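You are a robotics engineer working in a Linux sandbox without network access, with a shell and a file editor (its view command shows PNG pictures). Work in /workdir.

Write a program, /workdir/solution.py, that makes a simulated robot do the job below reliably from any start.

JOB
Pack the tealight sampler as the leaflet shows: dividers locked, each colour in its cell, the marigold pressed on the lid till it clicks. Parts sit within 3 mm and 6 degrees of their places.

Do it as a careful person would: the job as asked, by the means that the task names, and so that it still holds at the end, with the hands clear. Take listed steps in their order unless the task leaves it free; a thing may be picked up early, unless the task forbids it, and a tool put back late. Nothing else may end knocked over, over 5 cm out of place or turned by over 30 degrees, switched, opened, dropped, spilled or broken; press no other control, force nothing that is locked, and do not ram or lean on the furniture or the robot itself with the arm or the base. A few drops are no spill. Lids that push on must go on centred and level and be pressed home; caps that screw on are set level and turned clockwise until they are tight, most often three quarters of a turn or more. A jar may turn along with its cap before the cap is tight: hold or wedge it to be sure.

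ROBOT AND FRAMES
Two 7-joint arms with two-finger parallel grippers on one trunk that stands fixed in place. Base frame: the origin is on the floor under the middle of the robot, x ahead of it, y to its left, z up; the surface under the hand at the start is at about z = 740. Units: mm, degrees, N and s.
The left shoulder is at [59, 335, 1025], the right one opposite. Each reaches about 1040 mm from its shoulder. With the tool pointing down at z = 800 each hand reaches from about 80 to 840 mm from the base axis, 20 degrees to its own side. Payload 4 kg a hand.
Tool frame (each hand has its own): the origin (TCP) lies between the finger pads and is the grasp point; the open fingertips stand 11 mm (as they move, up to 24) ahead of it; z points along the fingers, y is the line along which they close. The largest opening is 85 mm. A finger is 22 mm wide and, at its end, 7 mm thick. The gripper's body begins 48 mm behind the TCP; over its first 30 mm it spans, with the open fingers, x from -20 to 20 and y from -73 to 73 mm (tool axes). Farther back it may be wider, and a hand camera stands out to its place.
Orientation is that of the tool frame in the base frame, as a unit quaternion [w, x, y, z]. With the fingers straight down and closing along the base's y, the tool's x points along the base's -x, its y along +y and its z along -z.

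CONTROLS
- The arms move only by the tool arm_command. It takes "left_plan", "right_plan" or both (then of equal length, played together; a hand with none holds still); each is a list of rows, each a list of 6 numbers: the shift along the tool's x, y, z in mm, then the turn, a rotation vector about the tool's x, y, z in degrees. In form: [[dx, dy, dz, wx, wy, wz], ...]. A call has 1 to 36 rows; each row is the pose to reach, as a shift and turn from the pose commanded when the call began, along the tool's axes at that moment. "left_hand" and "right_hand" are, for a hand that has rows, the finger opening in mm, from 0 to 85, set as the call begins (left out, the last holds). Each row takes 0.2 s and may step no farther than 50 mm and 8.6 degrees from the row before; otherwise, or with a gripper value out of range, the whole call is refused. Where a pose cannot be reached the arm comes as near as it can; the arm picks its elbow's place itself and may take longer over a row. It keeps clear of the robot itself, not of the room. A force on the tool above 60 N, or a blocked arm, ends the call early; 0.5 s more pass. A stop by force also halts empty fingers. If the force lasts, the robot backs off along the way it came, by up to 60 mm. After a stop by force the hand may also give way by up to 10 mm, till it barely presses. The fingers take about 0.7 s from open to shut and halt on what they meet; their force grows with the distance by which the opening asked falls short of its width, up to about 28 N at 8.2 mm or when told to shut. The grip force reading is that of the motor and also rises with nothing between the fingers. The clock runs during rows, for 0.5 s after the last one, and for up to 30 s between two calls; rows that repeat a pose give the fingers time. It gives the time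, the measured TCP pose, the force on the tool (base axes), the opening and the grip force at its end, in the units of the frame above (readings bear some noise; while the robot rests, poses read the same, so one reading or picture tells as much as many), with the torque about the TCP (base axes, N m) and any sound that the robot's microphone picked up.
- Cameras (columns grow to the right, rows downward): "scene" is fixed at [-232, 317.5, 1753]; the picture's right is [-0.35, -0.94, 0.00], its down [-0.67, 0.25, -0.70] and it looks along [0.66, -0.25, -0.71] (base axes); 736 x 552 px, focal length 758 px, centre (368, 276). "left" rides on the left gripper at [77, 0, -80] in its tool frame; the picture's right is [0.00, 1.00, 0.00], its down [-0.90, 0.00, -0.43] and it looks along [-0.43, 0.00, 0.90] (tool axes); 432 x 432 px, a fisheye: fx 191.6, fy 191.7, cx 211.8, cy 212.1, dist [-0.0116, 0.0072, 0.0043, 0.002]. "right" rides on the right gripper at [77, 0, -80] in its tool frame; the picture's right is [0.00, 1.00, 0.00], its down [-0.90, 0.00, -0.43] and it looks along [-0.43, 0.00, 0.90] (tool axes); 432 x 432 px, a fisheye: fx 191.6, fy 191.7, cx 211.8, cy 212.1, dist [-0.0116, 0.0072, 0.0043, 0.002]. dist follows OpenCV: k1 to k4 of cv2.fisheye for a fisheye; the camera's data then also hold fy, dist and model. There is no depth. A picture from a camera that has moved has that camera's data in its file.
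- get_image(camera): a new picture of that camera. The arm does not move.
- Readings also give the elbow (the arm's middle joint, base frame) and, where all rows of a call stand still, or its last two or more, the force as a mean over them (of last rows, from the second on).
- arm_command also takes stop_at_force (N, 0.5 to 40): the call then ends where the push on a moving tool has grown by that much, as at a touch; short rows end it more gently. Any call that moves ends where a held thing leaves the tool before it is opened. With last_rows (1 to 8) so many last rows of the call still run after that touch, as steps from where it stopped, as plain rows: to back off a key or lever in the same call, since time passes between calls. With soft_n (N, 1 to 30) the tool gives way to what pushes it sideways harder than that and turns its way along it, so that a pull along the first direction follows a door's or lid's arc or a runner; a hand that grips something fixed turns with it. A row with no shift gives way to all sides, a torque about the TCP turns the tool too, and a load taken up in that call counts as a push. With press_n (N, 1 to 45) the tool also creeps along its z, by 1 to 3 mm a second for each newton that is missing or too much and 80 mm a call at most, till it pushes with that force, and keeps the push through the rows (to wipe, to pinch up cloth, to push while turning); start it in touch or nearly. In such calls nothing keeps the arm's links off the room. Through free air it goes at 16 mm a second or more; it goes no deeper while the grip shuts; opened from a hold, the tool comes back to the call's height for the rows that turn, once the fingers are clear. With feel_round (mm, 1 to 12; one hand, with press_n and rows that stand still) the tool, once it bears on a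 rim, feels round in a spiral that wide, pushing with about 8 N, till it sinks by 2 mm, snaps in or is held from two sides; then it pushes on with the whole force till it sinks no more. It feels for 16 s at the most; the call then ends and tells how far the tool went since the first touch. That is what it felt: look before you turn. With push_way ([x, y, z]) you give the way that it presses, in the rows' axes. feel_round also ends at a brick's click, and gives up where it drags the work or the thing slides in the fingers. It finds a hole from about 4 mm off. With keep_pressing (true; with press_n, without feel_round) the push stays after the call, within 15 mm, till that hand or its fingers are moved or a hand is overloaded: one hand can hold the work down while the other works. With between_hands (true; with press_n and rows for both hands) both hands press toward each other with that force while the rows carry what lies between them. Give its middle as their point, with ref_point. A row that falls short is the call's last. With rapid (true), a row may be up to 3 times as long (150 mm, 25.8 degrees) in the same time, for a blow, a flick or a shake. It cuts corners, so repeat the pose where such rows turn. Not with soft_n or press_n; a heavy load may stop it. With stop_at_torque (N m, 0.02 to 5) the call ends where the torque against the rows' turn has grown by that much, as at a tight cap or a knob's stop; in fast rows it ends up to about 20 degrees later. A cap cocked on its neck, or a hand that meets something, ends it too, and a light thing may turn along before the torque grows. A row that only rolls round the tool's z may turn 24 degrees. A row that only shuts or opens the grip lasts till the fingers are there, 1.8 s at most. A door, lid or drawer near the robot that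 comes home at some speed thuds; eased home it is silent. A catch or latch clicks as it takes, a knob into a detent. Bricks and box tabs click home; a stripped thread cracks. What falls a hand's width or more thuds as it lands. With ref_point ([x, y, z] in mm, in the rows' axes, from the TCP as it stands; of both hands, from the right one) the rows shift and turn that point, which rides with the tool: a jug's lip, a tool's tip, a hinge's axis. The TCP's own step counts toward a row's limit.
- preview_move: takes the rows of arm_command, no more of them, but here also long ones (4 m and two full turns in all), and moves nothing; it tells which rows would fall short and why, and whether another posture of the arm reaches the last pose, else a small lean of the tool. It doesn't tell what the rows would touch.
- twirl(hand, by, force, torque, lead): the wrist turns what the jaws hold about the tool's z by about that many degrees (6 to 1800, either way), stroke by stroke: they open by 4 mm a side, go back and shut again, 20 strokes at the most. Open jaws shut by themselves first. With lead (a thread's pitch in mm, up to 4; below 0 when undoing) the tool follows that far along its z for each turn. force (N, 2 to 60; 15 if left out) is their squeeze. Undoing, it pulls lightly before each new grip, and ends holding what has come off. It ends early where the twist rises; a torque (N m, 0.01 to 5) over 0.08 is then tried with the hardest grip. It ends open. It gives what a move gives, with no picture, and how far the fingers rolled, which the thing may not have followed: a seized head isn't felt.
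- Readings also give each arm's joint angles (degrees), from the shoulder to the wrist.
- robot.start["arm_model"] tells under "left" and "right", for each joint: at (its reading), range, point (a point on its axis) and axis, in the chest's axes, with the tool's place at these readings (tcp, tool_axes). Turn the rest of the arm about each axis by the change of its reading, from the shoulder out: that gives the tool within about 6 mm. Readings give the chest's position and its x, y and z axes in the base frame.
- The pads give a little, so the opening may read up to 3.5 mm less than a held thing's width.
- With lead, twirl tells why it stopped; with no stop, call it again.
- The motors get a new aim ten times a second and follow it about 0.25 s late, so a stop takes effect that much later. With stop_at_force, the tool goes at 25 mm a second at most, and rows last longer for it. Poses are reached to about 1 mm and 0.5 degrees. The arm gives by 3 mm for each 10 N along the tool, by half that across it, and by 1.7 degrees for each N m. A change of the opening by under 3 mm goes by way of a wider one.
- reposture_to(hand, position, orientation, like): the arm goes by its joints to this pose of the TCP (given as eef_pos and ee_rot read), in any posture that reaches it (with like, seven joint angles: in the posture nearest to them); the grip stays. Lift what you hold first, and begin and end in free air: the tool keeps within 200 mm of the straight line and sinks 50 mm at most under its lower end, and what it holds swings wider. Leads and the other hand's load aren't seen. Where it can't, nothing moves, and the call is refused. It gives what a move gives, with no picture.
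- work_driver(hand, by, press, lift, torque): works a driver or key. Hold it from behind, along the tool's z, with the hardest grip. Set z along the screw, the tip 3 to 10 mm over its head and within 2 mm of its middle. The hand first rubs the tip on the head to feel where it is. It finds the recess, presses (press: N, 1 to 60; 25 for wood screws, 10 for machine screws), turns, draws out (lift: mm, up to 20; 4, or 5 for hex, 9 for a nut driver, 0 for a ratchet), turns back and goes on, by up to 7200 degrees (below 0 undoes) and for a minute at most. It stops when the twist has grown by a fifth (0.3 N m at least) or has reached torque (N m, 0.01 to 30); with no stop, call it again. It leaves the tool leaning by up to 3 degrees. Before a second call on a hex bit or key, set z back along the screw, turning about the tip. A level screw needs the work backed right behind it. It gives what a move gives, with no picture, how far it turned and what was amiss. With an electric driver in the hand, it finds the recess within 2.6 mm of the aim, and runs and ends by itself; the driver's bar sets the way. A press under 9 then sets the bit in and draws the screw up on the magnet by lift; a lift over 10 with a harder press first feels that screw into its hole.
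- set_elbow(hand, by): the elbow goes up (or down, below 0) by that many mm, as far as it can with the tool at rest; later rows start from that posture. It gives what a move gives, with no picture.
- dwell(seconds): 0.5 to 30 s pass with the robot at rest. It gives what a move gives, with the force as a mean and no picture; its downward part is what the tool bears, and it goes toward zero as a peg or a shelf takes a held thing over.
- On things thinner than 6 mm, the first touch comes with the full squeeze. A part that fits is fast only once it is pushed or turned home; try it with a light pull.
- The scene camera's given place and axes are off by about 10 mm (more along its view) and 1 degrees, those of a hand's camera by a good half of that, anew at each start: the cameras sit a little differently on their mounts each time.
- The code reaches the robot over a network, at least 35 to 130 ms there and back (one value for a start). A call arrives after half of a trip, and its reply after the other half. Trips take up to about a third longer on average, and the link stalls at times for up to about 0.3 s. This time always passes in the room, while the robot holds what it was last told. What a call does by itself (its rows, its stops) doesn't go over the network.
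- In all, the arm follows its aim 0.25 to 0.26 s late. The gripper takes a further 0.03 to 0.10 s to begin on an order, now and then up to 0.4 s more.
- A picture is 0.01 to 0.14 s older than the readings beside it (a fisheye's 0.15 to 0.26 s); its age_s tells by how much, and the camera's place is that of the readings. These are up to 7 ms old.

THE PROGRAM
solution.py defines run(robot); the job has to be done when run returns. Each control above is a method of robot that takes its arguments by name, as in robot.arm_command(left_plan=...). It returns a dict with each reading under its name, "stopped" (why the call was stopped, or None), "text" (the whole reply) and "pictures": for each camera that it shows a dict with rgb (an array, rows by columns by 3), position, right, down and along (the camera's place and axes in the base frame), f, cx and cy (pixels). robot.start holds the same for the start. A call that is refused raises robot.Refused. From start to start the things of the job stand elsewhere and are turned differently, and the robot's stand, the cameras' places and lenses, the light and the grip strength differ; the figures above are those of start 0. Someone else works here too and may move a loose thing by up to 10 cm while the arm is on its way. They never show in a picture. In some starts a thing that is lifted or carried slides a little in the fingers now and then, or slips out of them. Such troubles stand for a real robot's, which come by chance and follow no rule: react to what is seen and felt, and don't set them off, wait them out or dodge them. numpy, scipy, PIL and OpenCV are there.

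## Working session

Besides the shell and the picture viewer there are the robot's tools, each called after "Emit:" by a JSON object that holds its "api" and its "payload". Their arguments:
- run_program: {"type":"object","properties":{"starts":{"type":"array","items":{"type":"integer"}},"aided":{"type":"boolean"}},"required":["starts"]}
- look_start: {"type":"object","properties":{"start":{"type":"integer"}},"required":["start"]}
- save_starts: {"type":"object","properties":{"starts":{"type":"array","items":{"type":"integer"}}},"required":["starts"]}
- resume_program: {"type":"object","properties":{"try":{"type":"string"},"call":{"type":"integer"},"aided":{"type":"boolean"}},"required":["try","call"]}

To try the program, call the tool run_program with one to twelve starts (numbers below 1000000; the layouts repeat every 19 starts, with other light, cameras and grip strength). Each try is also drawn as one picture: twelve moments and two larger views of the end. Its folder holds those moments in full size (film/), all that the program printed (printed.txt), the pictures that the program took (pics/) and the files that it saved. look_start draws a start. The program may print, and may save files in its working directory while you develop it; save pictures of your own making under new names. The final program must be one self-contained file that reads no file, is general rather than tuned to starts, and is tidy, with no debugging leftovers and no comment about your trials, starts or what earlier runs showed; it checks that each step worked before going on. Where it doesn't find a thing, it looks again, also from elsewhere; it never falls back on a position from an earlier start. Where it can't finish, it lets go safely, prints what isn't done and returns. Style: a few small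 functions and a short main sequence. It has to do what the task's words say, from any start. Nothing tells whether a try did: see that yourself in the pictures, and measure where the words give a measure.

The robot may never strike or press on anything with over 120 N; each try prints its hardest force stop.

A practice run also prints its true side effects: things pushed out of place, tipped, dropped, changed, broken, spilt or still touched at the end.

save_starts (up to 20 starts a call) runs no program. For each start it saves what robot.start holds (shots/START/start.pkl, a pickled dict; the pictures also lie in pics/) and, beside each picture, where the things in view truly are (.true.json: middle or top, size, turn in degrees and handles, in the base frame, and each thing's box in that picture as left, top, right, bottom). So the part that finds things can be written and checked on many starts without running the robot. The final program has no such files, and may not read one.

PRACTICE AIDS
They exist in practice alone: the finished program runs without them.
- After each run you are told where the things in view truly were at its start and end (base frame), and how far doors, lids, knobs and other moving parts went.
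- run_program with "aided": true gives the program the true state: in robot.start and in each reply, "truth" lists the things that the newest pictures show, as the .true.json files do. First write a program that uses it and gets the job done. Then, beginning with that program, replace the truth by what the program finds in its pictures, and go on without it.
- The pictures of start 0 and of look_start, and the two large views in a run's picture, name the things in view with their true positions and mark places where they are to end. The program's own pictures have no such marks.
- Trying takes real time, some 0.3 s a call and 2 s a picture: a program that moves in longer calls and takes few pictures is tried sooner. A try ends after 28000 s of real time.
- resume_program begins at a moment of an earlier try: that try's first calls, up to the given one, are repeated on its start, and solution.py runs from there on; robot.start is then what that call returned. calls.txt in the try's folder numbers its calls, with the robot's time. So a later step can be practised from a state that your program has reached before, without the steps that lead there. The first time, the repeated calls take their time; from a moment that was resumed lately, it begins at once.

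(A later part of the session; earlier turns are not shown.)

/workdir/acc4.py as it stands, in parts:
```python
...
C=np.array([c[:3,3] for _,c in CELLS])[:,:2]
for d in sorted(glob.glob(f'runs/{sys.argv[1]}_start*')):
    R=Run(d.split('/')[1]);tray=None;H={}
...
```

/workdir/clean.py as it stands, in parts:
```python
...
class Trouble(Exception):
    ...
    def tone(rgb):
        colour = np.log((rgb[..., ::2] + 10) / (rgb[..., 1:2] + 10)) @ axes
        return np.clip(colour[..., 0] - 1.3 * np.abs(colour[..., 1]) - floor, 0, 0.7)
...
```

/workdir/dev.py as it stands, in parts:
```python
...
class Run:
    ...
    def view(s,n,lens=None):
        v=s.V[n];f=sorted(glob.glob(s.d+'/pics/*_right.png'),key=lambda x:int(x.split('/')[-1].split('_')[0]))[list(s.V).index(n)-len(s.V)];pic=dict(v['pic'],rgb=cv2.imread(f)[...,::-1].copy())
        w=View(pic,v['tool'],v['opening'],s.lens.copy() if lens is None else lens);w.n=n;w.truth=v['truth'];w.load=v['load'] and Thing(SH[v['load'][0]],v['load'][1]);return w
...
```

Emit:
{"api": "run_program", "payload": {"starts": [99,100,101,102,103,104,105,106,107,108,109,110]}}

```text
start 99: the program ran to its end; ended at 682 s after 366 calls; force stops 0; side effects: none; picture: runs/041_start99/film.png
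truly, at the start (base frame, mm): sampler tray middle [550.0, -429.0, 758.0], turned -94.0 degrees; long divider middle [384.0, -400.0, 760.0], turned -90.0 degrees; long divider middle [424.0, -400.0, 760.0], turned -90.0 degrees; short divider middle [419.0, -573.0, 760.0], turned 0.0 degrees; short divider middle [419.0, -615.0, 760.0], turned 0.0 degrees; short divider middle [419.0, -657.0, 760.0], turned 0.0 degrees; rose tealight middle [603.0, -236.0, 756.0], turned -56.0 degrees; lavender tealight middle [686.0, -108.0, 754.0], turned 30.0 degrees; mint tealight middle [447.0, -13.0, 756.0], turned 115.0 degrees; rose tealight middle [325.0, -133.0, 755.0], turned -179.0 degrees; lavender tealight middle [506.0, -93.0, 756.0], turned 105.0 degrees; mint tealight middle [324.0, -202.0, 755.0], turned 46.0 degrees; mint tealight middle [621.0, -154.0, 756.0], turned -161.0 degrees; lavender tealight middle [515.0, 1.0, 754.0], turned -67.0 degrees; rose tealight middle [349.0, -16.0, 756.0], turned 114.0 degrees; mint tealight middle [323.0, -347.0, 755.0], turned 4.0 degrees
truly, at the end (base frame, mm): sampler tray middle [552.0, -430.0, 758.0], turned -95.0 degrees; long divider middle [574.0, -432.0, 759.0], turned -95.0 degrees; long divider middle [529.0, -428.0, 759.0], turned -95.0 degrees; short divider middle [552.0, -430.0, 759.0], turned -5.0 degrees; short divider middle [548.0, -474.0, 759.0], turned -5.0 degrees; short divider middle [555.0, -385.0, 759.0], turned -5.0 degrees; lavender tealight middle [557.0, -362.0, 759.0], turned 61.0 degrees; mint tealight middle [595.0, -456.0, 759.0], turned 108.0 degrees; rose tealight middle [590.0, -502.0, 759.0], turned 174.0 degrees; lavender tealight middle [546.0, -498.0, 759.0], turned 102.0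 degrees; mint tealight middle [553.0, -408.0, 759.0], turned 39.0 degrees; mint tealight middle [550.0, -452.0, 759.0], turned -161.0 degrees; lavender tealight middle [597.0, -412.0, 759.0], turned -90.0 degrees; rose tealight middle [602.0, -367.0, 759.0], turned 109.0 degrees; mint tealight middle [508.0, -404.0, 759.0], turned -10.0 degrees; lavender tealight middle [506.0, -449.0, 759.0], turned -95.0 degrees
Done.

start 100: the program ran to its end; ended at 1117 s after 559 calls; force stops 0; side effects: none; picture: runs/041_start100/film.png
truly, at the start (base frame, mm): sampler tray middle [460.0, -433.0, 758.0], turned 13.0 degrees; long divider middle [284.0, -450.0, 760.0], turned -90.0 degrees; long divider middle [324.0, -450.0, 760.0], turned -90.0 degrees; short divider middle [319.0, -623.0, 760.0], turned 0.0 degrees; short divider middle [319.0, -665.0, 760.0], turned 0.0 degrees; short divider middle [319.0, -707.0, 760.0], turned 0.0 degrees; rose tealight middle [425.0, -218.0, 756.0], turned -4.0 degrees; lavender tealight middle [354.0, -137.0, 756.0], turned 149.0 degrees; mint tealight middle [517.0, -308.0, 756.0], turned -116.0 degrees; rose tealight middle [460.0, -54.0, 755.0], turned 34.0 degrees; lavender tealight middle [448.0, -277.0, 756.0], turned -58.0 degrees; mint tealight middle [530.0, -79.0, 756.0], turned 83.0 degrees; mint tealight middle [648.0, -107.0, 748.0], turned -10.0 degrees; lavender tealight middle [217.0, -333.0, 753.0], turned 125.0 degrees; rose tealight middle [259.0, -88.0, 756.0], turned 61.0 degrees; mint tealight middle [287.0, -319.0, 756.0], turned -18.0 degrees
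truly, at the end (base frame, mm): sampler tray middle [461.0, -432.0, 758.0], turned 13.0 degrees; long divider middle [466.0, -455.0, 759.0], turned 13.0 degrees; long divider middle [456.0, -411.0, 759.0], turned 13.0 degrees; short divider middle [461.0, -433.0, 759.0], turned -78.0 degrees; short divider middle [418.0, -442.0, 759.0], turned -77.0 degrees; short divider middle [505.0, -423.0, 759.0], turned -77.0 degrees; rose tealight middle [517.0, -372.0, 759.0], turned 5.0 degrees; lavender tealight middle [528.0, -417.0, 759.0], turned 153.0 degrees; mint tealight middle [473.0, -383.0, 759.0], turned -112.0 degrees; rose tealight middle [536.0, -462.0, 759.0], turned 5.0 degrees; lavender tealight middle [430.0, -393.0, 759.0], turned -58.0 degrees; mint tealight middle [483.0, -427.0, 759.0], turned 85.0 degrees; mint tealight middle [448.0, -481.0, 759.0], turned -38.0 degrees; lavender tealight middle [396.0, -447.0, 759.0], turned 114.0 degrees; rose tealight middle [403.0, -491.0, 759.0], turned 69.0 degrees; mint tealight middle [439.0, -437.0, 759.0], turned -20.0 degrees
Trouble: the long divider left the fingers
Trouble: the fingers met something on their way to the long divider
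Trouble: the short divider left the fingers
Trouble: the mint tealight left the fingers
Trouble: the marigold did not click
Done.

start 101: the program ran to its end; ended at 661 s after 364 calls; force stops 0; side effects: none; picture: runs/041_start101/film.png
truly, at the start (base frame, mm): sampler tray middle [454.0, -400.0, 758.0], turned -90.0 degrees; long divider middle [284.0, -400.0, 760.0], turned -90.0 degrees; long divider middle [324.0, -400.0, 760.0], turned -90.0 degrees; short divider middle [319.0, -573.0, 760.0], turned 0.0 degrees; short divider middle [319.0, -615.0, 760.0], turned 0.0 degrees; short divider middle [319.0, -657.0, 760.0], turned 0.0 degrees; rose tealight middle [569.0, -36.0, 756.0], turned -18.0 degrees; lavender tealight middle [375.0, -192.0, 756.0], turned -164.0 degrees; mint tealight middle [565.0, -147.0, 756.0], turned -180.0 degrees; rose tealight middle [506.0, -237.0, 756.0], turned -86.0 degrees; lavender tealight middle [263.0, -263.0, 756.0], turned -164.0 degrees; mint tealight middle [393.0, -250.0, 756.0], turned -177.0 degrees; mint tealight middle [232.0, -41.0, 756.0], turned 61.0 degrees; lavender tealight middle [557.0, -350.0, 756.0], turned -84.0 degrees; rose tealight middle [455.0, -16.0, 756.0], turned -19.0 degrees; mint tealight middle [318.0, -36.0, 756.0], turned -3.0 degrees
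truly, at the end (base frame, mm): sampler tray middle [455.0, -407.0, 758.0], turned -91.0 degrees; long divider middle [477.0, -407.0, 759.0], turned -91.0 degrees; long divider middle [433.0, -407.0, 759.0], turned -91.0 degrees; short divider middle [455.0, -407.0, 759.0], turned -1.0 degrees; short divider middle [455.0, -452.0, 759.0], turned -1.0 degrees; short divider middle [456.0, -362.0, 759.0], turned -1.0 degrees; rose tealight middle [499.0, -477.0, 759.0], turned -24.0 degrees; lavender tealight middle [457.0, -340.0, 759.0], turned -159.0 degrees; mint tealight middle [455.0, -430.0, 759.0], turned -179.0 degrees; rose tealight middle [410.0, -474.0, 759.0], turned -86.0 degrees; lavender tealight middle [454.0, -475.0, 759.0], turned -168.0 degrees; mint tealight middle [411.0, -383.0, 759.0], turned -177.0 degrees; mint tealight middle [500.0, -429.0, 759.0], turned 63.0 degrees; lavender tealight middle [410.0, -429.0, 759.0], turned -139.0 degrees; rose tealight middle [502.0, -341.0, 759.0], turned -24.0 degrees; mint tealight middle [455.0, -385.0, 759.0], turned 2.0 degrees
Done.

start 102: the program ran to its end; ended at 834 s after 433 calls; force stops 0; side effects: none; picture: runs/041_start102/film.png
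truly, at the start (base frame, mm): sampler tray middle [694.0, 35.0, 758.0], turned 50.0 degrees; long divider middle [590.0, -117.0, 760.0], turned -45.0 degrees; long divider middle [618.0, -89.0, 760.0], turned -45.0 degrees; short divider middle [737.0, -215.0, 760.0], turned 45.0 degrees; short divider middle [767.0, -245.0, 760.0], turned 45.0 degrees; short divider middle [796.0, -274.0, 760.0], turned 45.0 degrees; rose tealight middle [481.0, -98.0, 754.0], turned 41.0 degrees; lavender tealight middle [302.0, 134.0, 756.0], turned -168.0 degrees; mint tealight middle [582.0, 295.0, 756.0], turned 125.0 degrees; rose tealight middle [619.0, 233.0, 756.0], turned 37.0 degrees; lavender tealight middle [530.0, 50.0, 756.0], turned -131.0 degrees; mint tealight middle [483.0, 87.0, 756.0], turned 14.0 degrees; mint tealight middle [533.0, 334.0, 756.0], turned -139.0 degrees; lavender tealight middle [340.0, 57.0, 756.0], turned 136.0 degrees; rose tealight middle [423.0, 275.0, 755.0], turned -126.0 degrees; mint tealight middle [500.0, -32.0, 756.0], turned -131.0 degrees
truly, at the end (base frame, mm): sampler tray middle [670.0, 40.0, 758.0], turned 66.0 degrees; long divider middle [690.0, 31.0, 759.0], turned 66.0 degrees; long divider middle [649.0, 49.0, 759.0], turned 66.0 degrees; short divider middle [670.0, 40.0, 759.0], turned -24.0 degrees; short divider middle [651.0, -1.0, 759.0], turned -24.0 degrees; short divider middle [688.0, 81.0, 759.0], turned -24.0 degrees; rose tealight middle [602.0, -4.0, 759.0], turned 49.0 degrees; lavender tealight middle [719.0, 42.0, 759.0], turned -171.0 degrees; mint tealight middle [678.0, 60.0, 759.0], turned 136.0 degrees; rose tealight middle [656.0, 122.0, 759.0], turned 55.0 degrees; lavender tealight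 middle [619.0, 36.0, 759.0], turned -133.0 degrees; mint tealight middle [637.0, 78.0, 759.0], turned 26.0 degrees; mint tealight middle [701.0, 1.0, 759.0], turned -133.0 degrees; lavender tealight middle [643.0, -22.0, 759.0], turned 128.0 degrees; rose tealight middle [738.0, 84.0, 759.0], turned 160.0 degrees; mint tealight middle [660.0, 19.0, 759.0], turned -136.0 degrees
Done.

start 103: the program ran to its end; ended at 722 s after 388 calls; force stops 0; side effects: none; picture: runs/041_start103/film.png
truly, at the start (base frame, mm): sampler tray middle [713.0, 64.0, 758.0], turned 13.0 degrees; long divider middle [582.0, -45.0, 760.0], turned -44.0 degrees; long divider middle [609.0, -16.0, 760.0], turned -44.0 degrees; short divider middle [731.0, -140.0, 760.0], turned 46.0 degrees; short divider middle [761.0, -169.0, 760.0], turned 46.0 degrees; short divider middle [791.0, -198.0, 760.0], turned 46.0 degrees; rose tealight middle [378.0, 285.0, 756.0], turned -152.0 degrees; lavender tealight middle [466.0, 75.0, 756.0], turned 105.0 degrees; mint tealight middle [586.0, 246.0, 756.0], turned -51.0 degrees; rose tealight middle [446.0, 371.0, 756.0], turned -111.0 degrees; lavender tealight middle [512.0, 220.0, 756.0], turned 49.0 degrees; mint tealight middle [599.0, 333.0, 756.0], turned -139.0 degrees; mint tealight middle [655.0, 220.0, 756.0], turned 101.0 degrees; lavender tealight middle [396.0, 105.0, 756.0], turned -101.0 degrees; rose tealight middle [460.0, 253.0, 756.0], turned -170.0 degrees; mint tealight middle [521.0, 112.0, 756.0], turned -37.0 degrees
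truly, at the end (base frame, mm): sampler tray middle [695.0, 97.0, 758.0], turned -8.0 degrees; long divider middle [692.0, 74.0, 759.0], turned -8.0 degrees; long divider middle [698.0, 119.0, 759.0], turned -8.0 degrees; short divider middle [695.0, 96.0, 759.0], turned 82.0 degrees; short divider middle [651.0, 103.0, 759.0], turned 82.0 degrees; short divider middle [739.0, 90.0, 759.0], turned 82.0 degrees; rose tealight middle [623.0, 63.0, 759.0], turned -151.0 degrees; lavender tealight middle [630.0, 107.0, 759.0], turned 111.0 degrees; mint tealight middle [719.0, 94.0, 759.0], turned -47.0 degrees; rose tealight middle [757.0, 43.0, 759.0], turned -128.0 degrees; lavender tealight middle [680.0, 144.0, 759.0], turned 48.0 degrees; mint tealight middle [668.0, 56.0, 759.0], turned -131.0 degrees; mint tealight middle [725.0, 138.0, 759.0], turned 103.0 degrees; lavender tealight middle [763.0, 88.0, 759.0], turned -80.0 degrees; rose tealight middle [635.0, 151.0, 759.0], turned 142.0 degrees; mint tealight middle [675.0, 100.0, 759.0], turned -35.0 degrees
Done.

start 104: the program ran to its end; ended at 743 s after 412 calls; force stops 0; side effects: none; picture: runs/041_start104/film.png
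truly, at the start (base frame, mm): sampler tray middle [710.0, -68.0, 758.0], turned -45.0 degrees; long divider middle [590.0, -188.0, 760.0], turned -45.0 degrees; long divider middle [618.0, -160.0, 760.0], turned -45.0 degrees; short divider middle [737.0, -286.0, 760.0], turned 45.0 degrees; short divider middle [767.0, -315.0, 760.0], turned 45.0 degrees; short divider middle [796.0, -345.0, 760.0], turned 45.0 degrees; rose tealight middle [462.0, 102.0, 756.0], turned -129.0 degrees; lavender tealight middle [562.0, 202.0, 756.0], turned -176.0 degrees; mint tealight middle [477.0, 210.0, 756.0], turned -18.0 degrees; rose tealight middle [308.0, 51.0, 756.0], turned 169.0 degrees; lavender tealight middle [455.0, -91.0, 756.0], turned -95.0 degrees; mint tealight middle [626.0, 143.0, 756.0], turned -98.0 degrees; mint tealight middle [383.0, 5.0, 756.0], turned -2.0 degrees; lavender tealight middle [622.0, 59.0, 756.0], turned -125.0 degrees; rose tealight middle [735.0, 56.0, 756.0], turned 52.0 degrees; mint tealight middle [408.0, 187.0, 756.0], turned 70.0 degrees
truly, at the end (base frame, mm): sampler tray middle [713.0, -70.0, 758.0], turned -44.0 degrees; long divider middle [729.0, -54.0, 759.0], turned -45.0 degrees; long divider middle [697.0, -86.0, 759.0], turned -44.0 degrees; short divider middle [713.0, -69.0, 759.0], turned 46.0 degrees; short divider middle [745.0, -101.0, 759.0], turned 46.0 degrees; short divider middle [681.0, -38.0, 759.0], turned 45.0 degrees; rose tealight middle [634.0, -54.0, 759.0], turned -130.0 degrees; lavender tealight middle [729.0, -22.0, 759.0], turned -175.0 degrees; mint tealight middle [697.0, -55.0, 759.0], turned -16.0 degrees; rose tealight middle [696.0, 9.0, 759.0], turned -166.0 degrees; lavender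 tealight middle [666.0, -22.0, 759.0], turned -101.0 degrees; mint tealight middle [666.0, -85.0, 759.0], turned -98.0 degrees; mint tealight middle [728.0, -85.0, 759.0], turned 0.0 degrees; lavender tealight middle [762.0, -116.0, 759.0], turned -131.0 degrees; rose tealight middle [730.0, -149.0, 759.0], turned 46.0 degrees; mint tealight middle [762.0, -53.0, 759.0], turned -5.0 degrees
Done.

start 105: the program ran to its end; ended at 752 s after 420 calls; force stops 0; side effects: none; picture: runs/041_start105/film.png
truly, at the start (base frame, mm): sampler tray middle [504.0, 0.0, 758.0], turned -90.0 degrees; long divider middle [334.0, 0.0, 760.0], turned -90.0 degrees; long divider middle [374.0, 0.0, 760.0], turned -90.0 degrees; short divider middle [369.0, -173.0, 760.0], turned 0.0 degrees; short divider middle [369.0, -215.0, 760.0], turned 0.0 degrees; short divider middle [369.0, -257.0, 760.0], turned 0.0 degrees; rose tealight middle [644.0, 275.0, 753.0], turned 119.0 degrees; lavender tealight middle [466.0, 156.0, 756.0], turned 46.0 degrees; mint tealight middle [400.0, 208.0, 756.0], turned 91.0 degrees; rose tealight middle [363.0, 370.0, 756.0], turned 74.0 degrees; lavender tealight middle [479.0, 288.0, 756.0], turned -23.0 degrees; mint tealight middle [283.0, -9.0, 756.0], turned -100.0 degrees; mint tealight middle [547.0, 150.0, 756.0], turned -107.0 degrees; lavender tealight middle [427.0, 394.0, 756.0], turned 133.0 degrees; rose tealight middle [537.0, 375.0, 756.0], turned -16.0 degrees; mint tealight middle [274.0, -85.0, 755.0], turned -3.0 degrees
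truly, at the end (base frame, mm): sampler tray middle [505.0, -7.0, 758.0], turned -90.0 degrees; long divider middle [528.0, -7.0, 759.0], turned -90.0 degrees; long divider middle [483.0, -7.0, 759.0], turned -90.0 degrees; short divider middle [506.0, -7.0, 759.0], turned -1.0 degrees; short divider middle [505.0, -52.0, 759.0], turned 0.0 degrees; short divider middle [506.0, 38.0, 759.0], turned -1.0 degrees; rose tealight middle [460.0, -75.0, 759.0], turned 61.0 degrees; lavender tealight middle [461.0, -30.0, 759.0], turned 51.0 degrees; mint tealight middle [506.0, 16.0, 759.0], turned 96.0 degrees; rose tealight middle [550.0, 62.0, 759.0], turned 64.0 degrees; lavender tealight middle [504.0, 61.0, 759.0], turned -28.0 degrees; mint tealight middle [506.0, -29.0, 759.0], turned -102.0 degrees; mint tealight middle [461.0, 14.0, 759.0], turned -106.0 degrees; lavender tealight middle [549.0, 15.0, 759.0], turned 147.0 degrees; rose tealight middle [550.0, -75.0, 759.0], turned 2.0 degrees; mint tealight middle [548.0, -29.0, 759.0], turned -1.0 degrees
Done.

start 106: the program ran to its end; ended at 765 s after 412 calls; force stops 0; side effects: none; picture: runs/041_start106/film.png
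truly, at the start (base frame, mm): sampler tray middle [733.0, -53.0, 758.0], turned -27.0 degrees; long divider middle [590.0, -188.0, 760.0], turned -45.0 degrees; long divider middle [618.0, -160.0, 760.0], turned -45.0 degrees; short divider middle [737.0, -286.0, 760.0], turned 45.0 degrees; short divider middle [767.0, -315.0, 760.0], turned 45.0 degrees; short divider middle [796.0, -345.0, 760.0], turned 45.0 degrees; rose tealight middle [475.0, 16.0, 756.0], turned 16.0 degrees; lavender tealight middle [398.0, 183.0, 754.0], turned 117.0 degrees; mint tealight middle [559.0, 153.0, 756.0], turned -37.0 degrees; rose tealight middle [668.0, 128.0, 756.0], turned 143.0 degrees; lavender tealight middle [605.0, 64.0, 756.0], turned 88.0 degrees; mint tealight middle [549.0, -238.0, 754.0], turned 107.0 degrees; mint tealight middle [393.0, 65.0, 756.0], turned 143.0 degrees; lavender tealight middle [601.0, -288.0, 754.0], turned 106.0 degrees; rose tealight middle [626.0, 213.0, 753.0], turned -106.0 degrees; mint tealight middle [421.0, -91.0, 756.0], turned 167.0 degrees
truly, at the end (base frame, mm): sampler tray middle [739.0, -54.0, 758.0], turned -27.0 degrees; long divider middle [749.0, -34.0, 759.0], turned -27.0 degrees; long divider middle [728.0, -74.0, 759.0], turned -27.0 degrees; short divider middle [739.0, -54.0, 759.0], turned 63.0 degrees; short divider middle [778.0, -75.0, 759.0], turned 63.0 degrees; short divider middle [698.0, -34.0, 759.0], turned 63.0 degrees; rose tealight middle [658.0, -62.0, 759.0], turned 17.0 degrees; lavender tealight middle [739.0, -4.0, 759.0], turned 41.0 degrees; mint tealight middle [758.0, -64.0, 759.0], turned -33.0 degrees; rose tealight middle [780.0, -125.0, 759.0], turned 132.0 degrees; lavender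 tealight middle [739.0, -104.0, 759.0], turned 91.0 degrees; mint tealight middle [699.0, -83.0, 759.0], turned 177.0 degrees; mint tealight middle [778.0, -24.0, 759.0], turned 171.0 degrees; lavender tealight middle [800.0, -85.0, 759.0], turned 56.0 degrees; rose tealight middle [819.0, -46.0, 759.0], turned -124.0 degrees; mint tealight middle [719.0, -43.0, 759.0], turned -156.0 degrees
Done.

start 107: the program ran to its end; ended at 875 s after 464 calls; force stops 0; side effects: none; picture: runs/041_start107/film.png
truly, at the start (base frame, mm): sampler tray middle [514.0, -357.0, 758.0], turned 3.0 degrees; long divider middle [334.0, -400.0, 760.0], turned -90.0 degrees; long divider middle [374.0, -400.0, 760.0], turned -90.0 degrees; short divider middle [369.0, -573.0, 760.0], turned 0.0 degrees; short divider middle [369.0, -615.0, 760.0], turned 0.0 degrees; short divider middle [369.0, -657.0, 760.0], turned 0.0 degrees; rose tealight middle [637.0, -142.0, 754.0], turned -92.0 degrees; lavender tealight middle [399.0, -1.0, 754.0], turned 134.0 degrees; mint tealight middle [536.0, -200.0, 756.0], turned 8.0 degrees; rose tealight middle [482.0, -33.0, 756.0], turned 105.0 degrees; lavender tealight middle [431.0, -245.0, 756.0], turned 174.0 degrees; mint tealight middle [601.0, -501.0, 756.0], turned -10.0 degrees; mint tealight middle [369.0, -70.0, 756.0], turned 161.0 degrees; lavender tealight middle [285.0, -377.0, 756.0], turned 167.0 degrees; rose tealight middle [284.0, -209.0, 756.0], turned -8.0 degrees; mint tealight middle [344.0, -172.0, 756.0], turned -90.0 degrees
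truly, at the end (base frame, mm): sampler tray middle [511.0, -357.0, 758.0], turned 2.0 degrees; long divider middle [513.0, -380.0, 759.0], turned 2.0 degrees; long divider middle [511.0, -335.0, 759.0], turned -178.0 degrees; short divider middle [512.0, -357.0, 759.0], turned -88.0 degrees; short divider middle [467.0, -359.0, 759.0], turned -88.0 degrees; short divider middle [557.0, -355.0, 759.0], turned -88.0 degrees; rose tealight middle [577.0, -309.0, 759.0], turned -177.0 degrees; lavender tealight middle [578.0, -355.0, 759.0], turned 130.0 degrees; mint tealight middle [533.0, -312.0, 759.0], turned 15.0 degrees; rose tealight middle [447.0, -404.0, 759.0], turned 103.0 degrees; lavender tealight middle [489.0, -314.0, 759.0], turned 172.0 degrees; mint tealight middle [489.0, -358.0, 759.0], turned -8.0 degrees; mint tealight middle [492.0, -403.0, 759.0], turned 164.0 degrees; lavender tealight middle [445.0, -359.0, 759.0], turned 168.0 degrees; rose tealight middle [441.0, -314.0, 759.0], turned -3.0 degrees; mint tealight middle [533.0, -356.0, 759.0], turned -88.0 degrees
Trouble: the rose tealight left the fingers
Trouble: the mint tealight is not where it was
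Trouble: the marigold left the fingers
Done.

start 108: the program ran to its end; ended at 1110 s after 575 calls; force stops 0; side effects: none; picture: runs/041_start108/film.png
truly, at the start (base frame, mm): sampler tray middle [479.0, -499.0, 758.0], turned 4.0 degrees; long divider middle [280.0, -450.0, 760.0], turned -90.0 degrees; long divider middle [320.0, -451.0, 760.0], turned -90.0 degrees; short divider middle [314.0, -624.0, 760.0], turned 0.0 degrees; short divider middle [313.0, -666.0, 760.0], turned 0.0 degrees; short divider middle [313.0, -708.0, 760.0], turned 0.0 degrees; rose tealight middle [379.0, -100.0, 756.0], turned -169.0 degrees; lavender tealight middle [513.0, -379.0, 756.0], turned 168.0 degrees; mint tealight middle [446.0, -63.0, 756.0], turned 90.0 degrees; rose tealight middle [428.0, -168.0, 756.0], turned 171.0 degrees; lavender tealight middle [506.0, -219.0, 756.0], turned -147.0 degrees; mint tealight middle [223.0, -148.0, 755.0], turned -148.0 degrees; mint tealight middle [529.0, -71.0, 756.0], turned -17.0 degrees; lavender tealight middle [380.0, -339.0, 756.0], turned 68.0 degrees; rose tealight middle [271.0, -84.0, 756.0], turned 27.0 degrees; mint tealight middle [304.0, -578.0, 756.0], turned 163.0 degrees
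truly, at the end (base frame, mm): sampler tray middle [474.0, -498.0, 758.0], turned 6.0 degrees; long divider middle [477.0, -520.0, 759.0], turned 6.0 degrees; long divider middle [472.0, -476.0, 759.0], turned 6.0 degrees; short divider middle [474.0, -498.0, 759.0], turned -84.0 degrees; short divider middle [430.0, -502.0, 759.0], turned -84.0 degrees; short divider middle [520.0, -494.0, 759.0], turned -84.0 degrees; rose tealight middle [412.0, -550.0, 759.0], turned -168.0 degrees; lavender tealight middle [446.0, -455.0, 759.0], turned 157.0 degrees; mint tealight middle [457.0, -544.0, 759.0], turned 85.0 degrees; rose tealight middle [537.0, -447.0, 759.0], turned 168.0 degrees; lavender tealight middle [542.0, -490.0, 759.0], turned -146.0 degrees; mint tealight middle [454.0, -500.0, 759.0], turned -149.0 degrees; mint tealight middle [496.0, -495.0, 759.0], turned -19.0 degrees; lavender tealight middle [407.0, -505.0, 759.0], turned 65.0 degrees; rose tealight middle [548.0, -534.0, 759.0], turned 6.0 degrees; mint tealight middle [492.0, -452.0, 759.0], turned 159.0 degrees
Trouble: the long divider left the fingers
Trouble: the marigold was not gripped well
Done.

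start 109: the program ran to its end; ended at 797 s after 433 calls; force stops 0; side effects: none; picture: runs/041_start109/film.png
truly, at the start (base frame, mm): sampler tray middle [466.0, -478.0, 758.0], turned 66.0 degrees; long divider middle [284.0, -450.0, 760.0], turned -90.0 degrees; long divider middle [324.0, -450.0, 760.0], turned -90.0 degrees; short divider middle [319.0, -623.0, 760.0], turned 0.0 degrees; short divider middle [319.0, -665.0, 760.0], turned 0.0 degrees; short divider middle [319.0, -707.0, 760.0], turned 0.0 degrees; rose tealight middle [530.0, -220.0, 756.0], turned -79.0 degrees; lavender tealight middle [591.0, -120.0, 753.0], turned 11.0 degrees; mint tealight middle [590.0, -192.0, 753.0], turned -81.0 degrees; rose tealight middle [529.0, -165.0, 756.0], turned 178.0 degrees; lavender tealight middle [354.0, -191.0, 756.0], turned 142.0 degrees; mint tealight middle [430.0, -238.0, 756.0], turned -75.0 degrees; mint tealight middle [287.0, -83.0, 756.0], turned -177.0 degrees; lavender tealight middle [224.0, -533.0, 755.0], turned -18.0 degrees; rose tealight middle [230.0, -294.0, 756.0], turned -128.0 degrees; mint tealight middle [462.0, -94.0, 756.0], turned -43.0 degrees
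truly, at the end (base frame, mm): sampler tray middle [463.0, -480.0, 758.0], turned 67.0 degrees; long divider middle [484.0, -489.0, 759.0], turned -113.0 degrees; long divider middle [443.0, -471.0, 759.0], turned -113.0 degrees; short divider middle [463.0, -480.0, 759.0], turned -23.0 degrees; short divider middle [446.0, -521.0, 759.0], turned -23.0 degrees; short divider middle [481.0, -438.0, 759.0], turned -23.0 degrees; rose tealight middle [448.0, -401.0, 759.0], turned -88.0 degrees; lavender tealight middle [490.0, -418.0, 759.0], turned 11.0 degrees; mint tealight middle [453.0, -501.0, 759.0], turned -71.0 degrees; rose tealight middle [478.0, -561.0, 759.0], turned 173.0 degrees; lavender tealight middle [436.0, -542.0, 759.0], turned 140.0 degrees; mint tealight middle [431.0, -442.0, 759.0], turned -81.0 degrees; mint tealight middle [497.0, -519.0, 759.0], turned -175.0 degrees; lavender tealight middle [412.0, -484.0, 759.0], turned -15.0 degrees; rose tealight middle [396.0, -525.0, 759.0], turned -132.0 degrees; mint tealight middle [472.0, -459.0, 759.0], turned -47.0 degrees
Done.

start 110: the program ran to its end; ended at 696 s after 372 calls; force stops 0; side effects: none; picture: runs/041_start110/film.png
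truly, at the start (base frame, mm): sampler tray middle [509.0, -433.0, 758.0], turned 6.0 degrees; long divider middle [334.0, -450.0, 760.0], turned -90.0 degrees; long divider middle [374.0, -450.0, 760.0], turned -90.0 degrees; short divider middle [369.0, -623.0, 760.0], turned 0.0 degrees; short divider middle [369.0, -665.0, 760.0], turned 0.0 degrees; short divider middle [369.0, -707.0, 760.0], turned 0.0 degrees; rose tealight middle [638.0, -174.0, 754.0], turned 75.0 degrees; lavender tealight middle [322.0, -53.0, 754.0], turned 77.0 degrees; mint tealight middle [551.0, -143.0, 756.0], turned 67.0 degrees; rose tealight middle [477.0, -54.0, 755.0], turned 167.0 degrees; lavender tealight middle [409.0, -150.0, 756.0], turned -119.0 degrees; mint tealight middle [570.0, -69.0, 756.0], turned 100.0 degrees; mint tealight middle [343.0, -220.0, 756.0], turned -153.0 degrees; lavender tealight middle [388.0, -89.0, 756.0], turned -166.0 degrees; rose tealight middle [272.0, -144.0, 754.0], turned -169.0 degrees; mint tealight middle [295.0, -283.0, 756.0], turned -2.0 degrees
truly, at the end (base frame, mm): sampler tray middle [506.0, -431.0, 758.0], turned 7.0 degrees; long divider middle [509.0, -454.0, 759.0], turned 7.0 degrees; long divider middle [503.0, -409.0, 759.0], turned -173.0 degrees; short divider middle [506.0, -431.0, 759.0], turned -83.0 degrees; short divider middle [461.0, -437.0, 759.0], turned -83.0 degrees; short divider middle [550.0, -426.0, 759.0], turned -83.0 degrees; rose tealight middle [567.0, -378.0, 759.0], turned 78.0 degrees; lavender tealight middle [533.0, -473.0, 759.0], turned 46.0 degrees; mint tealight middle [522.0, -383.0, 759.0], turned 67.0 degrees; rose tealight middle [579.0, -467.0, 759.0], turned 146.0 degrees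; lavender tealight middle [438.0, -439.0, 759.0], turned -119.0 degrees; mint tealight middle [489.0, -478.0, 759.0], turned 96.0 degrees; mint tealight middle [527.0, -428.0, 759.0], turned -161.0 degrees; lavender tealight middle [573.0, -423.0, 759.0], turned -169.0 degrees; rose tealight middle [444.0, -483.0, 759.0], turned -172.0 degrees; mint tealight middle [484.0, -433.0, 759.0], turned -6.0 degrees
Done.
```

```bash
cd /workdir; ls runs/041_start99 runs/041_start99/film; cat > ends.py <<'E'
import numpy as np,sys
# tray | five dividers | tealights, as the tool reported them at the end
E={
99:"552 -430 -95|574 -432 -95,529 -428 -95,552 -430 -5,548 -474 -5,555 -385 -5|L 557 -362,M 595 -456,R 590 -502,L 546 -498,M 553 -408,M 550 -452,L 597 -412,R 602 -367,M 508 -404,L 506 -449",
100:"461 -432 13|466 -455 13,456 -411 13,461 -433 -78,418 -442 -77,505 -423 -77|R 517 -372,L 528 -417,M 473 -383,R 536 -462,L 430 -393,M 483 -427,M 448 -481,L 396 -447,R 403 -491,M 439 -437",
101:"455 -407 -91|477 -407 -91,433 -407 -91,455 -407 -1,455 -452 -1,456 -362 -1|R 499 -477,L 457 -340,M 455 -430,R 410 -474,L 454 -475,M 411 -383,M 500 -429,L 410 -429,R 502 -341,M 455 -385",
102:"670 40 66|690 31 66,649 49 66,670 40 -24,651 -1 -24,688 81 -24|R 602 -4,L 719 42,M 678 60,R 656 122,L 619 36,M 637 78,M 701 1,L 643 -22,R 738 84,M 660 19",
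103:"695 97 -8|692 74 -8,698 119 -8,695 96 82,651 103 82,739 90 82|R 623 63,L 630 107,M 719 94,R 757 43,L 680 144,M 668 56,M 725 138,L 763 88,R 635 151,M 675 100",
104:"713 -70 -44|729 -54 -45,697 -86 -44,713 -69 46,745 -101 46,681 -38 45|R 634 -54,L 729 -22,M 697 -55,R 696 9,L 666 -22,M 666 -85,M 728 -85,L 762 -116,R 730 -149,M 762 -53",
105:"505 -7 -90|528 -7 -90,483 -7 -90,506 -7 -1,505 -52 0,506 38 -1|R 460 -75,L 461 -30,M 506 16,R 550 62,L 504 61,M 506 -29,M 461 14,L 549 15,R 550 -75,M 548 -29",
106:"739 -54 -27|749 -34 -27,728 -74 -27,739 -54 63,778 -75 63,698 -34 63|R 658 -62,L 739 -4,M 758 -64,R 780 -125,L 739 -104,M 699 -83,M 778 -24,L 800 -85,R 819 -46,M 719 -43",
107:"511 -357 2|513 -380 2,511 -335 -178,512 -357 -88,467 -359 -88,557 -355 -88|R 577 -309,L 578 -355,M 533 -312,R 447 -404,L 489 -314,M 489 -358,M 492 -403,L 445 -359,R 441 -314,M 533 -356",
108:"474 -498 6|477 -520 6,472 -476 6,474 -498 -84,430 -502 -84,520 -494 -84|R 412 -550,L 446 -455,M 457 -544,R 537 -447,L 542 -490,M 454 -500,M 496 -495,L 407 -505,R 548 -534,M 492 -452",
109:"463 -480 67|484 -489 -113,443 -471 -113,463 -480 -23,446 -521 -23,481 -438 -23|R 448 -401,L 490 -418,M 453 -501,R 478 -561,L 436 -542,M 431 -442,M 497 -519,L 412 -484,R 396 -525,M 472 -459",
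110:"506 -431 7|509 -454 7,503 -409 -173,506 -431 -83,461 -437 -83,550 -426 -83|R 567 -378,L 533 -473,M 522 -383,R 579 -467,L 438 -439,M 489 -478,M 527 -428,L 573 -423,R 444 -483,M 484 -433",
}
P=["RLMR","LMML","RMLR"];C=np.array([(x,y) for y in (45,0,-45) for x in (-67.5,-22.5,22.5,67.5)]);S=np.array([(0,22.5),(0,-22.5),(0,0),(45,0),(-45,0)])
def check(E):
  for s,t in E.items():
    a,b,c=t.split('|');x,y,w=map(float,a.split());w=np.radians(w);R=np.array([[np.cos(w),-np.sin(w)],[np.sin(w),np.cos(w)]])
    D=np.array([list(map(float,d.split())) for d in b.split(',')]);dl=(D[:,:2]-(x,y))@R
    de=[np.linalg.norm(S-p,axis=1).min() for p in dl];dy=abs((D[:,2]-np.degrees(w)+45)%90-45).max()
    es=[];ok=True
    for q in c.split(','):
        k,u,v=q.split();p=(np.array([float(u),float(v)])-(x,y))@R;i=np.linalg.norm(C-p,axis=1).argmin();es.append(np.linalg.norm(C[i]-p));ok&=P[i//4][i%4]==k
    print(s,'dividers max %.1f mm %.0f deg'%(max(de),dy),'| colours',ok,'| tealights',np.sort(es)[::-1][:3].round(1))
if __name__=='__main__': check(E)
E
python3 ends.py
```

```text
runs/041_start99:
calls.txt
film
film.png
pics
printed.txt
solution.py

runs/041_start99/film:
00_0s.png
01_29s.png
02_59s.png
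03_98s.png
04_129s.png
05_161s.png
06_206s.png
07_258s.png
08_324s.png
09_450s.png
10_562s.png
11_682s.png
99 dividers max 0.9 mm 0 deg | colours True | tealights [1.9 1.3 1.2]
100 dividers max 1.1 mm 1 deg | colours True | tealights [2.4 1.6 1.2]
101 dividers max 0.8 mm 0 deg | colours True | tealights [1.7 1.3 1.2]
102 dividers max 0.7 mm 0 deg | colours True | tealights [2.1 1.9 1.3]
103 dividers max 1.0 mm 0 deg | colours True | tealights [2.3 1.9 1.7]
104 dividers max 1.0 mm 1 deg | colours True | tealights [1.9 1.8 1.7]
105 dividers max 1.0 mm 1 deg | colours True | tealights [2.1 1.8 1.5]
106 dividers max 1.2 mm 0 deg | colours True | tealights [1.6 1.5 1.5]
107 dividers max 1.3 mm 0 deg | colours True | tealights [2.4 1.9 1.9]
108 dividers max 1.4 mm 0 deg | colours True | tealights [2.8 2.4 1.3]
109 dividers max 0.7 mm 0 deg | colours True | tealights [1.5 1.3 1.2]
110 dividers max 0.8 mm 0 deg | colours True | tealights [1.4 1.  1. ]
```

View /workdir/runs/041_start100/film.png

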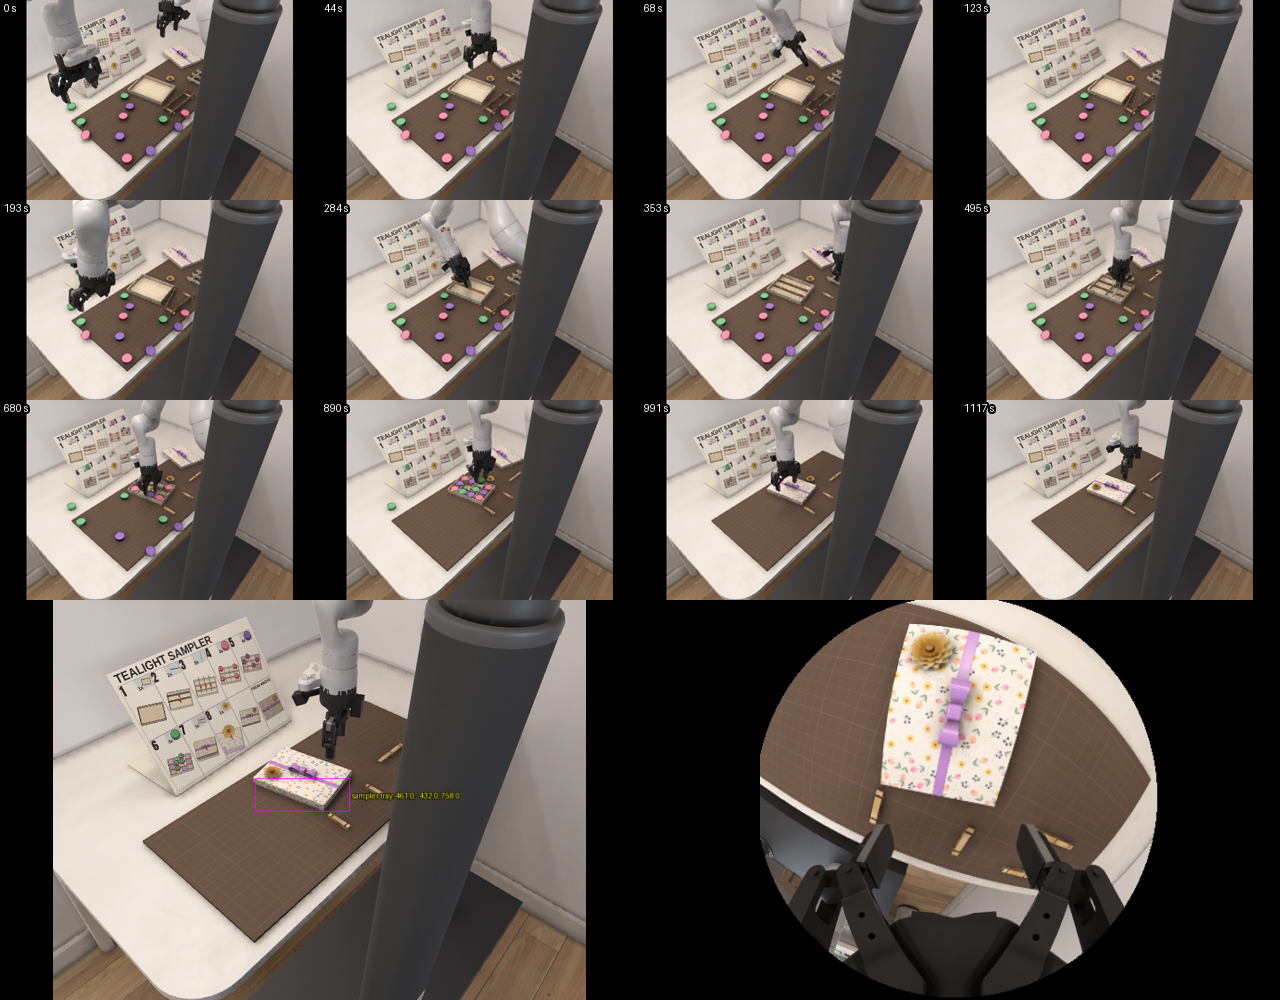

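```bash
cd /workdir; cat > endview.py <<'E'
import sys,glob,cv2,numpy as np,json
for f in sorted(glob.glob('/workdir/src/[a-c]_*.py')): exec(compile(open(f).read(),f,'exec'))
A=[];B=[]
for d in sorted(glob.glob(f'runs/{sys.argv[1]}_start*'),key=lambda d:int(d.split('start')[1])):
    fs=sorted(glob.glob(d+'/pics/*_right.png'),key=lambda x:int(x.split('/')[-1].split('_')[0]))
    def score(f):
        rgb=cv2.imread(f)[120:300,90:340,::-1].astype(np.float32)
        return min((s.tone(rgb)>0.2).sum() for s in TEALIGHTS)
    sc=[score(f) for f in fs];top=max(sc[len(sc)//2:]);k=max(i for i,s in enumerate(sc) if s>0.85*top)
    for L,f in ((A,fs[k]),(B,fs[-1])):
        im=cv2.resize(cv2.imread(f)[20:300,76:356],(390,390),interpolation=cv2.INTER_CUBIC);cv2.putText(im,d.split('start')[1]+' #'+f.split('/')[-1][:3],(4,18),0,.6,(0,255,255),2);L.append(im)
for L,n in ((A,'open.png'),(B,'closed.png')):
    while len(L)%4: L.append(0*L[0])
    cv2.imwrite(n,np.vstack([np.hstack(L[i:i+4]) for i in range(0,len(L),4)]))
E
python3 endview.py 041
```

```text
(no output)
```

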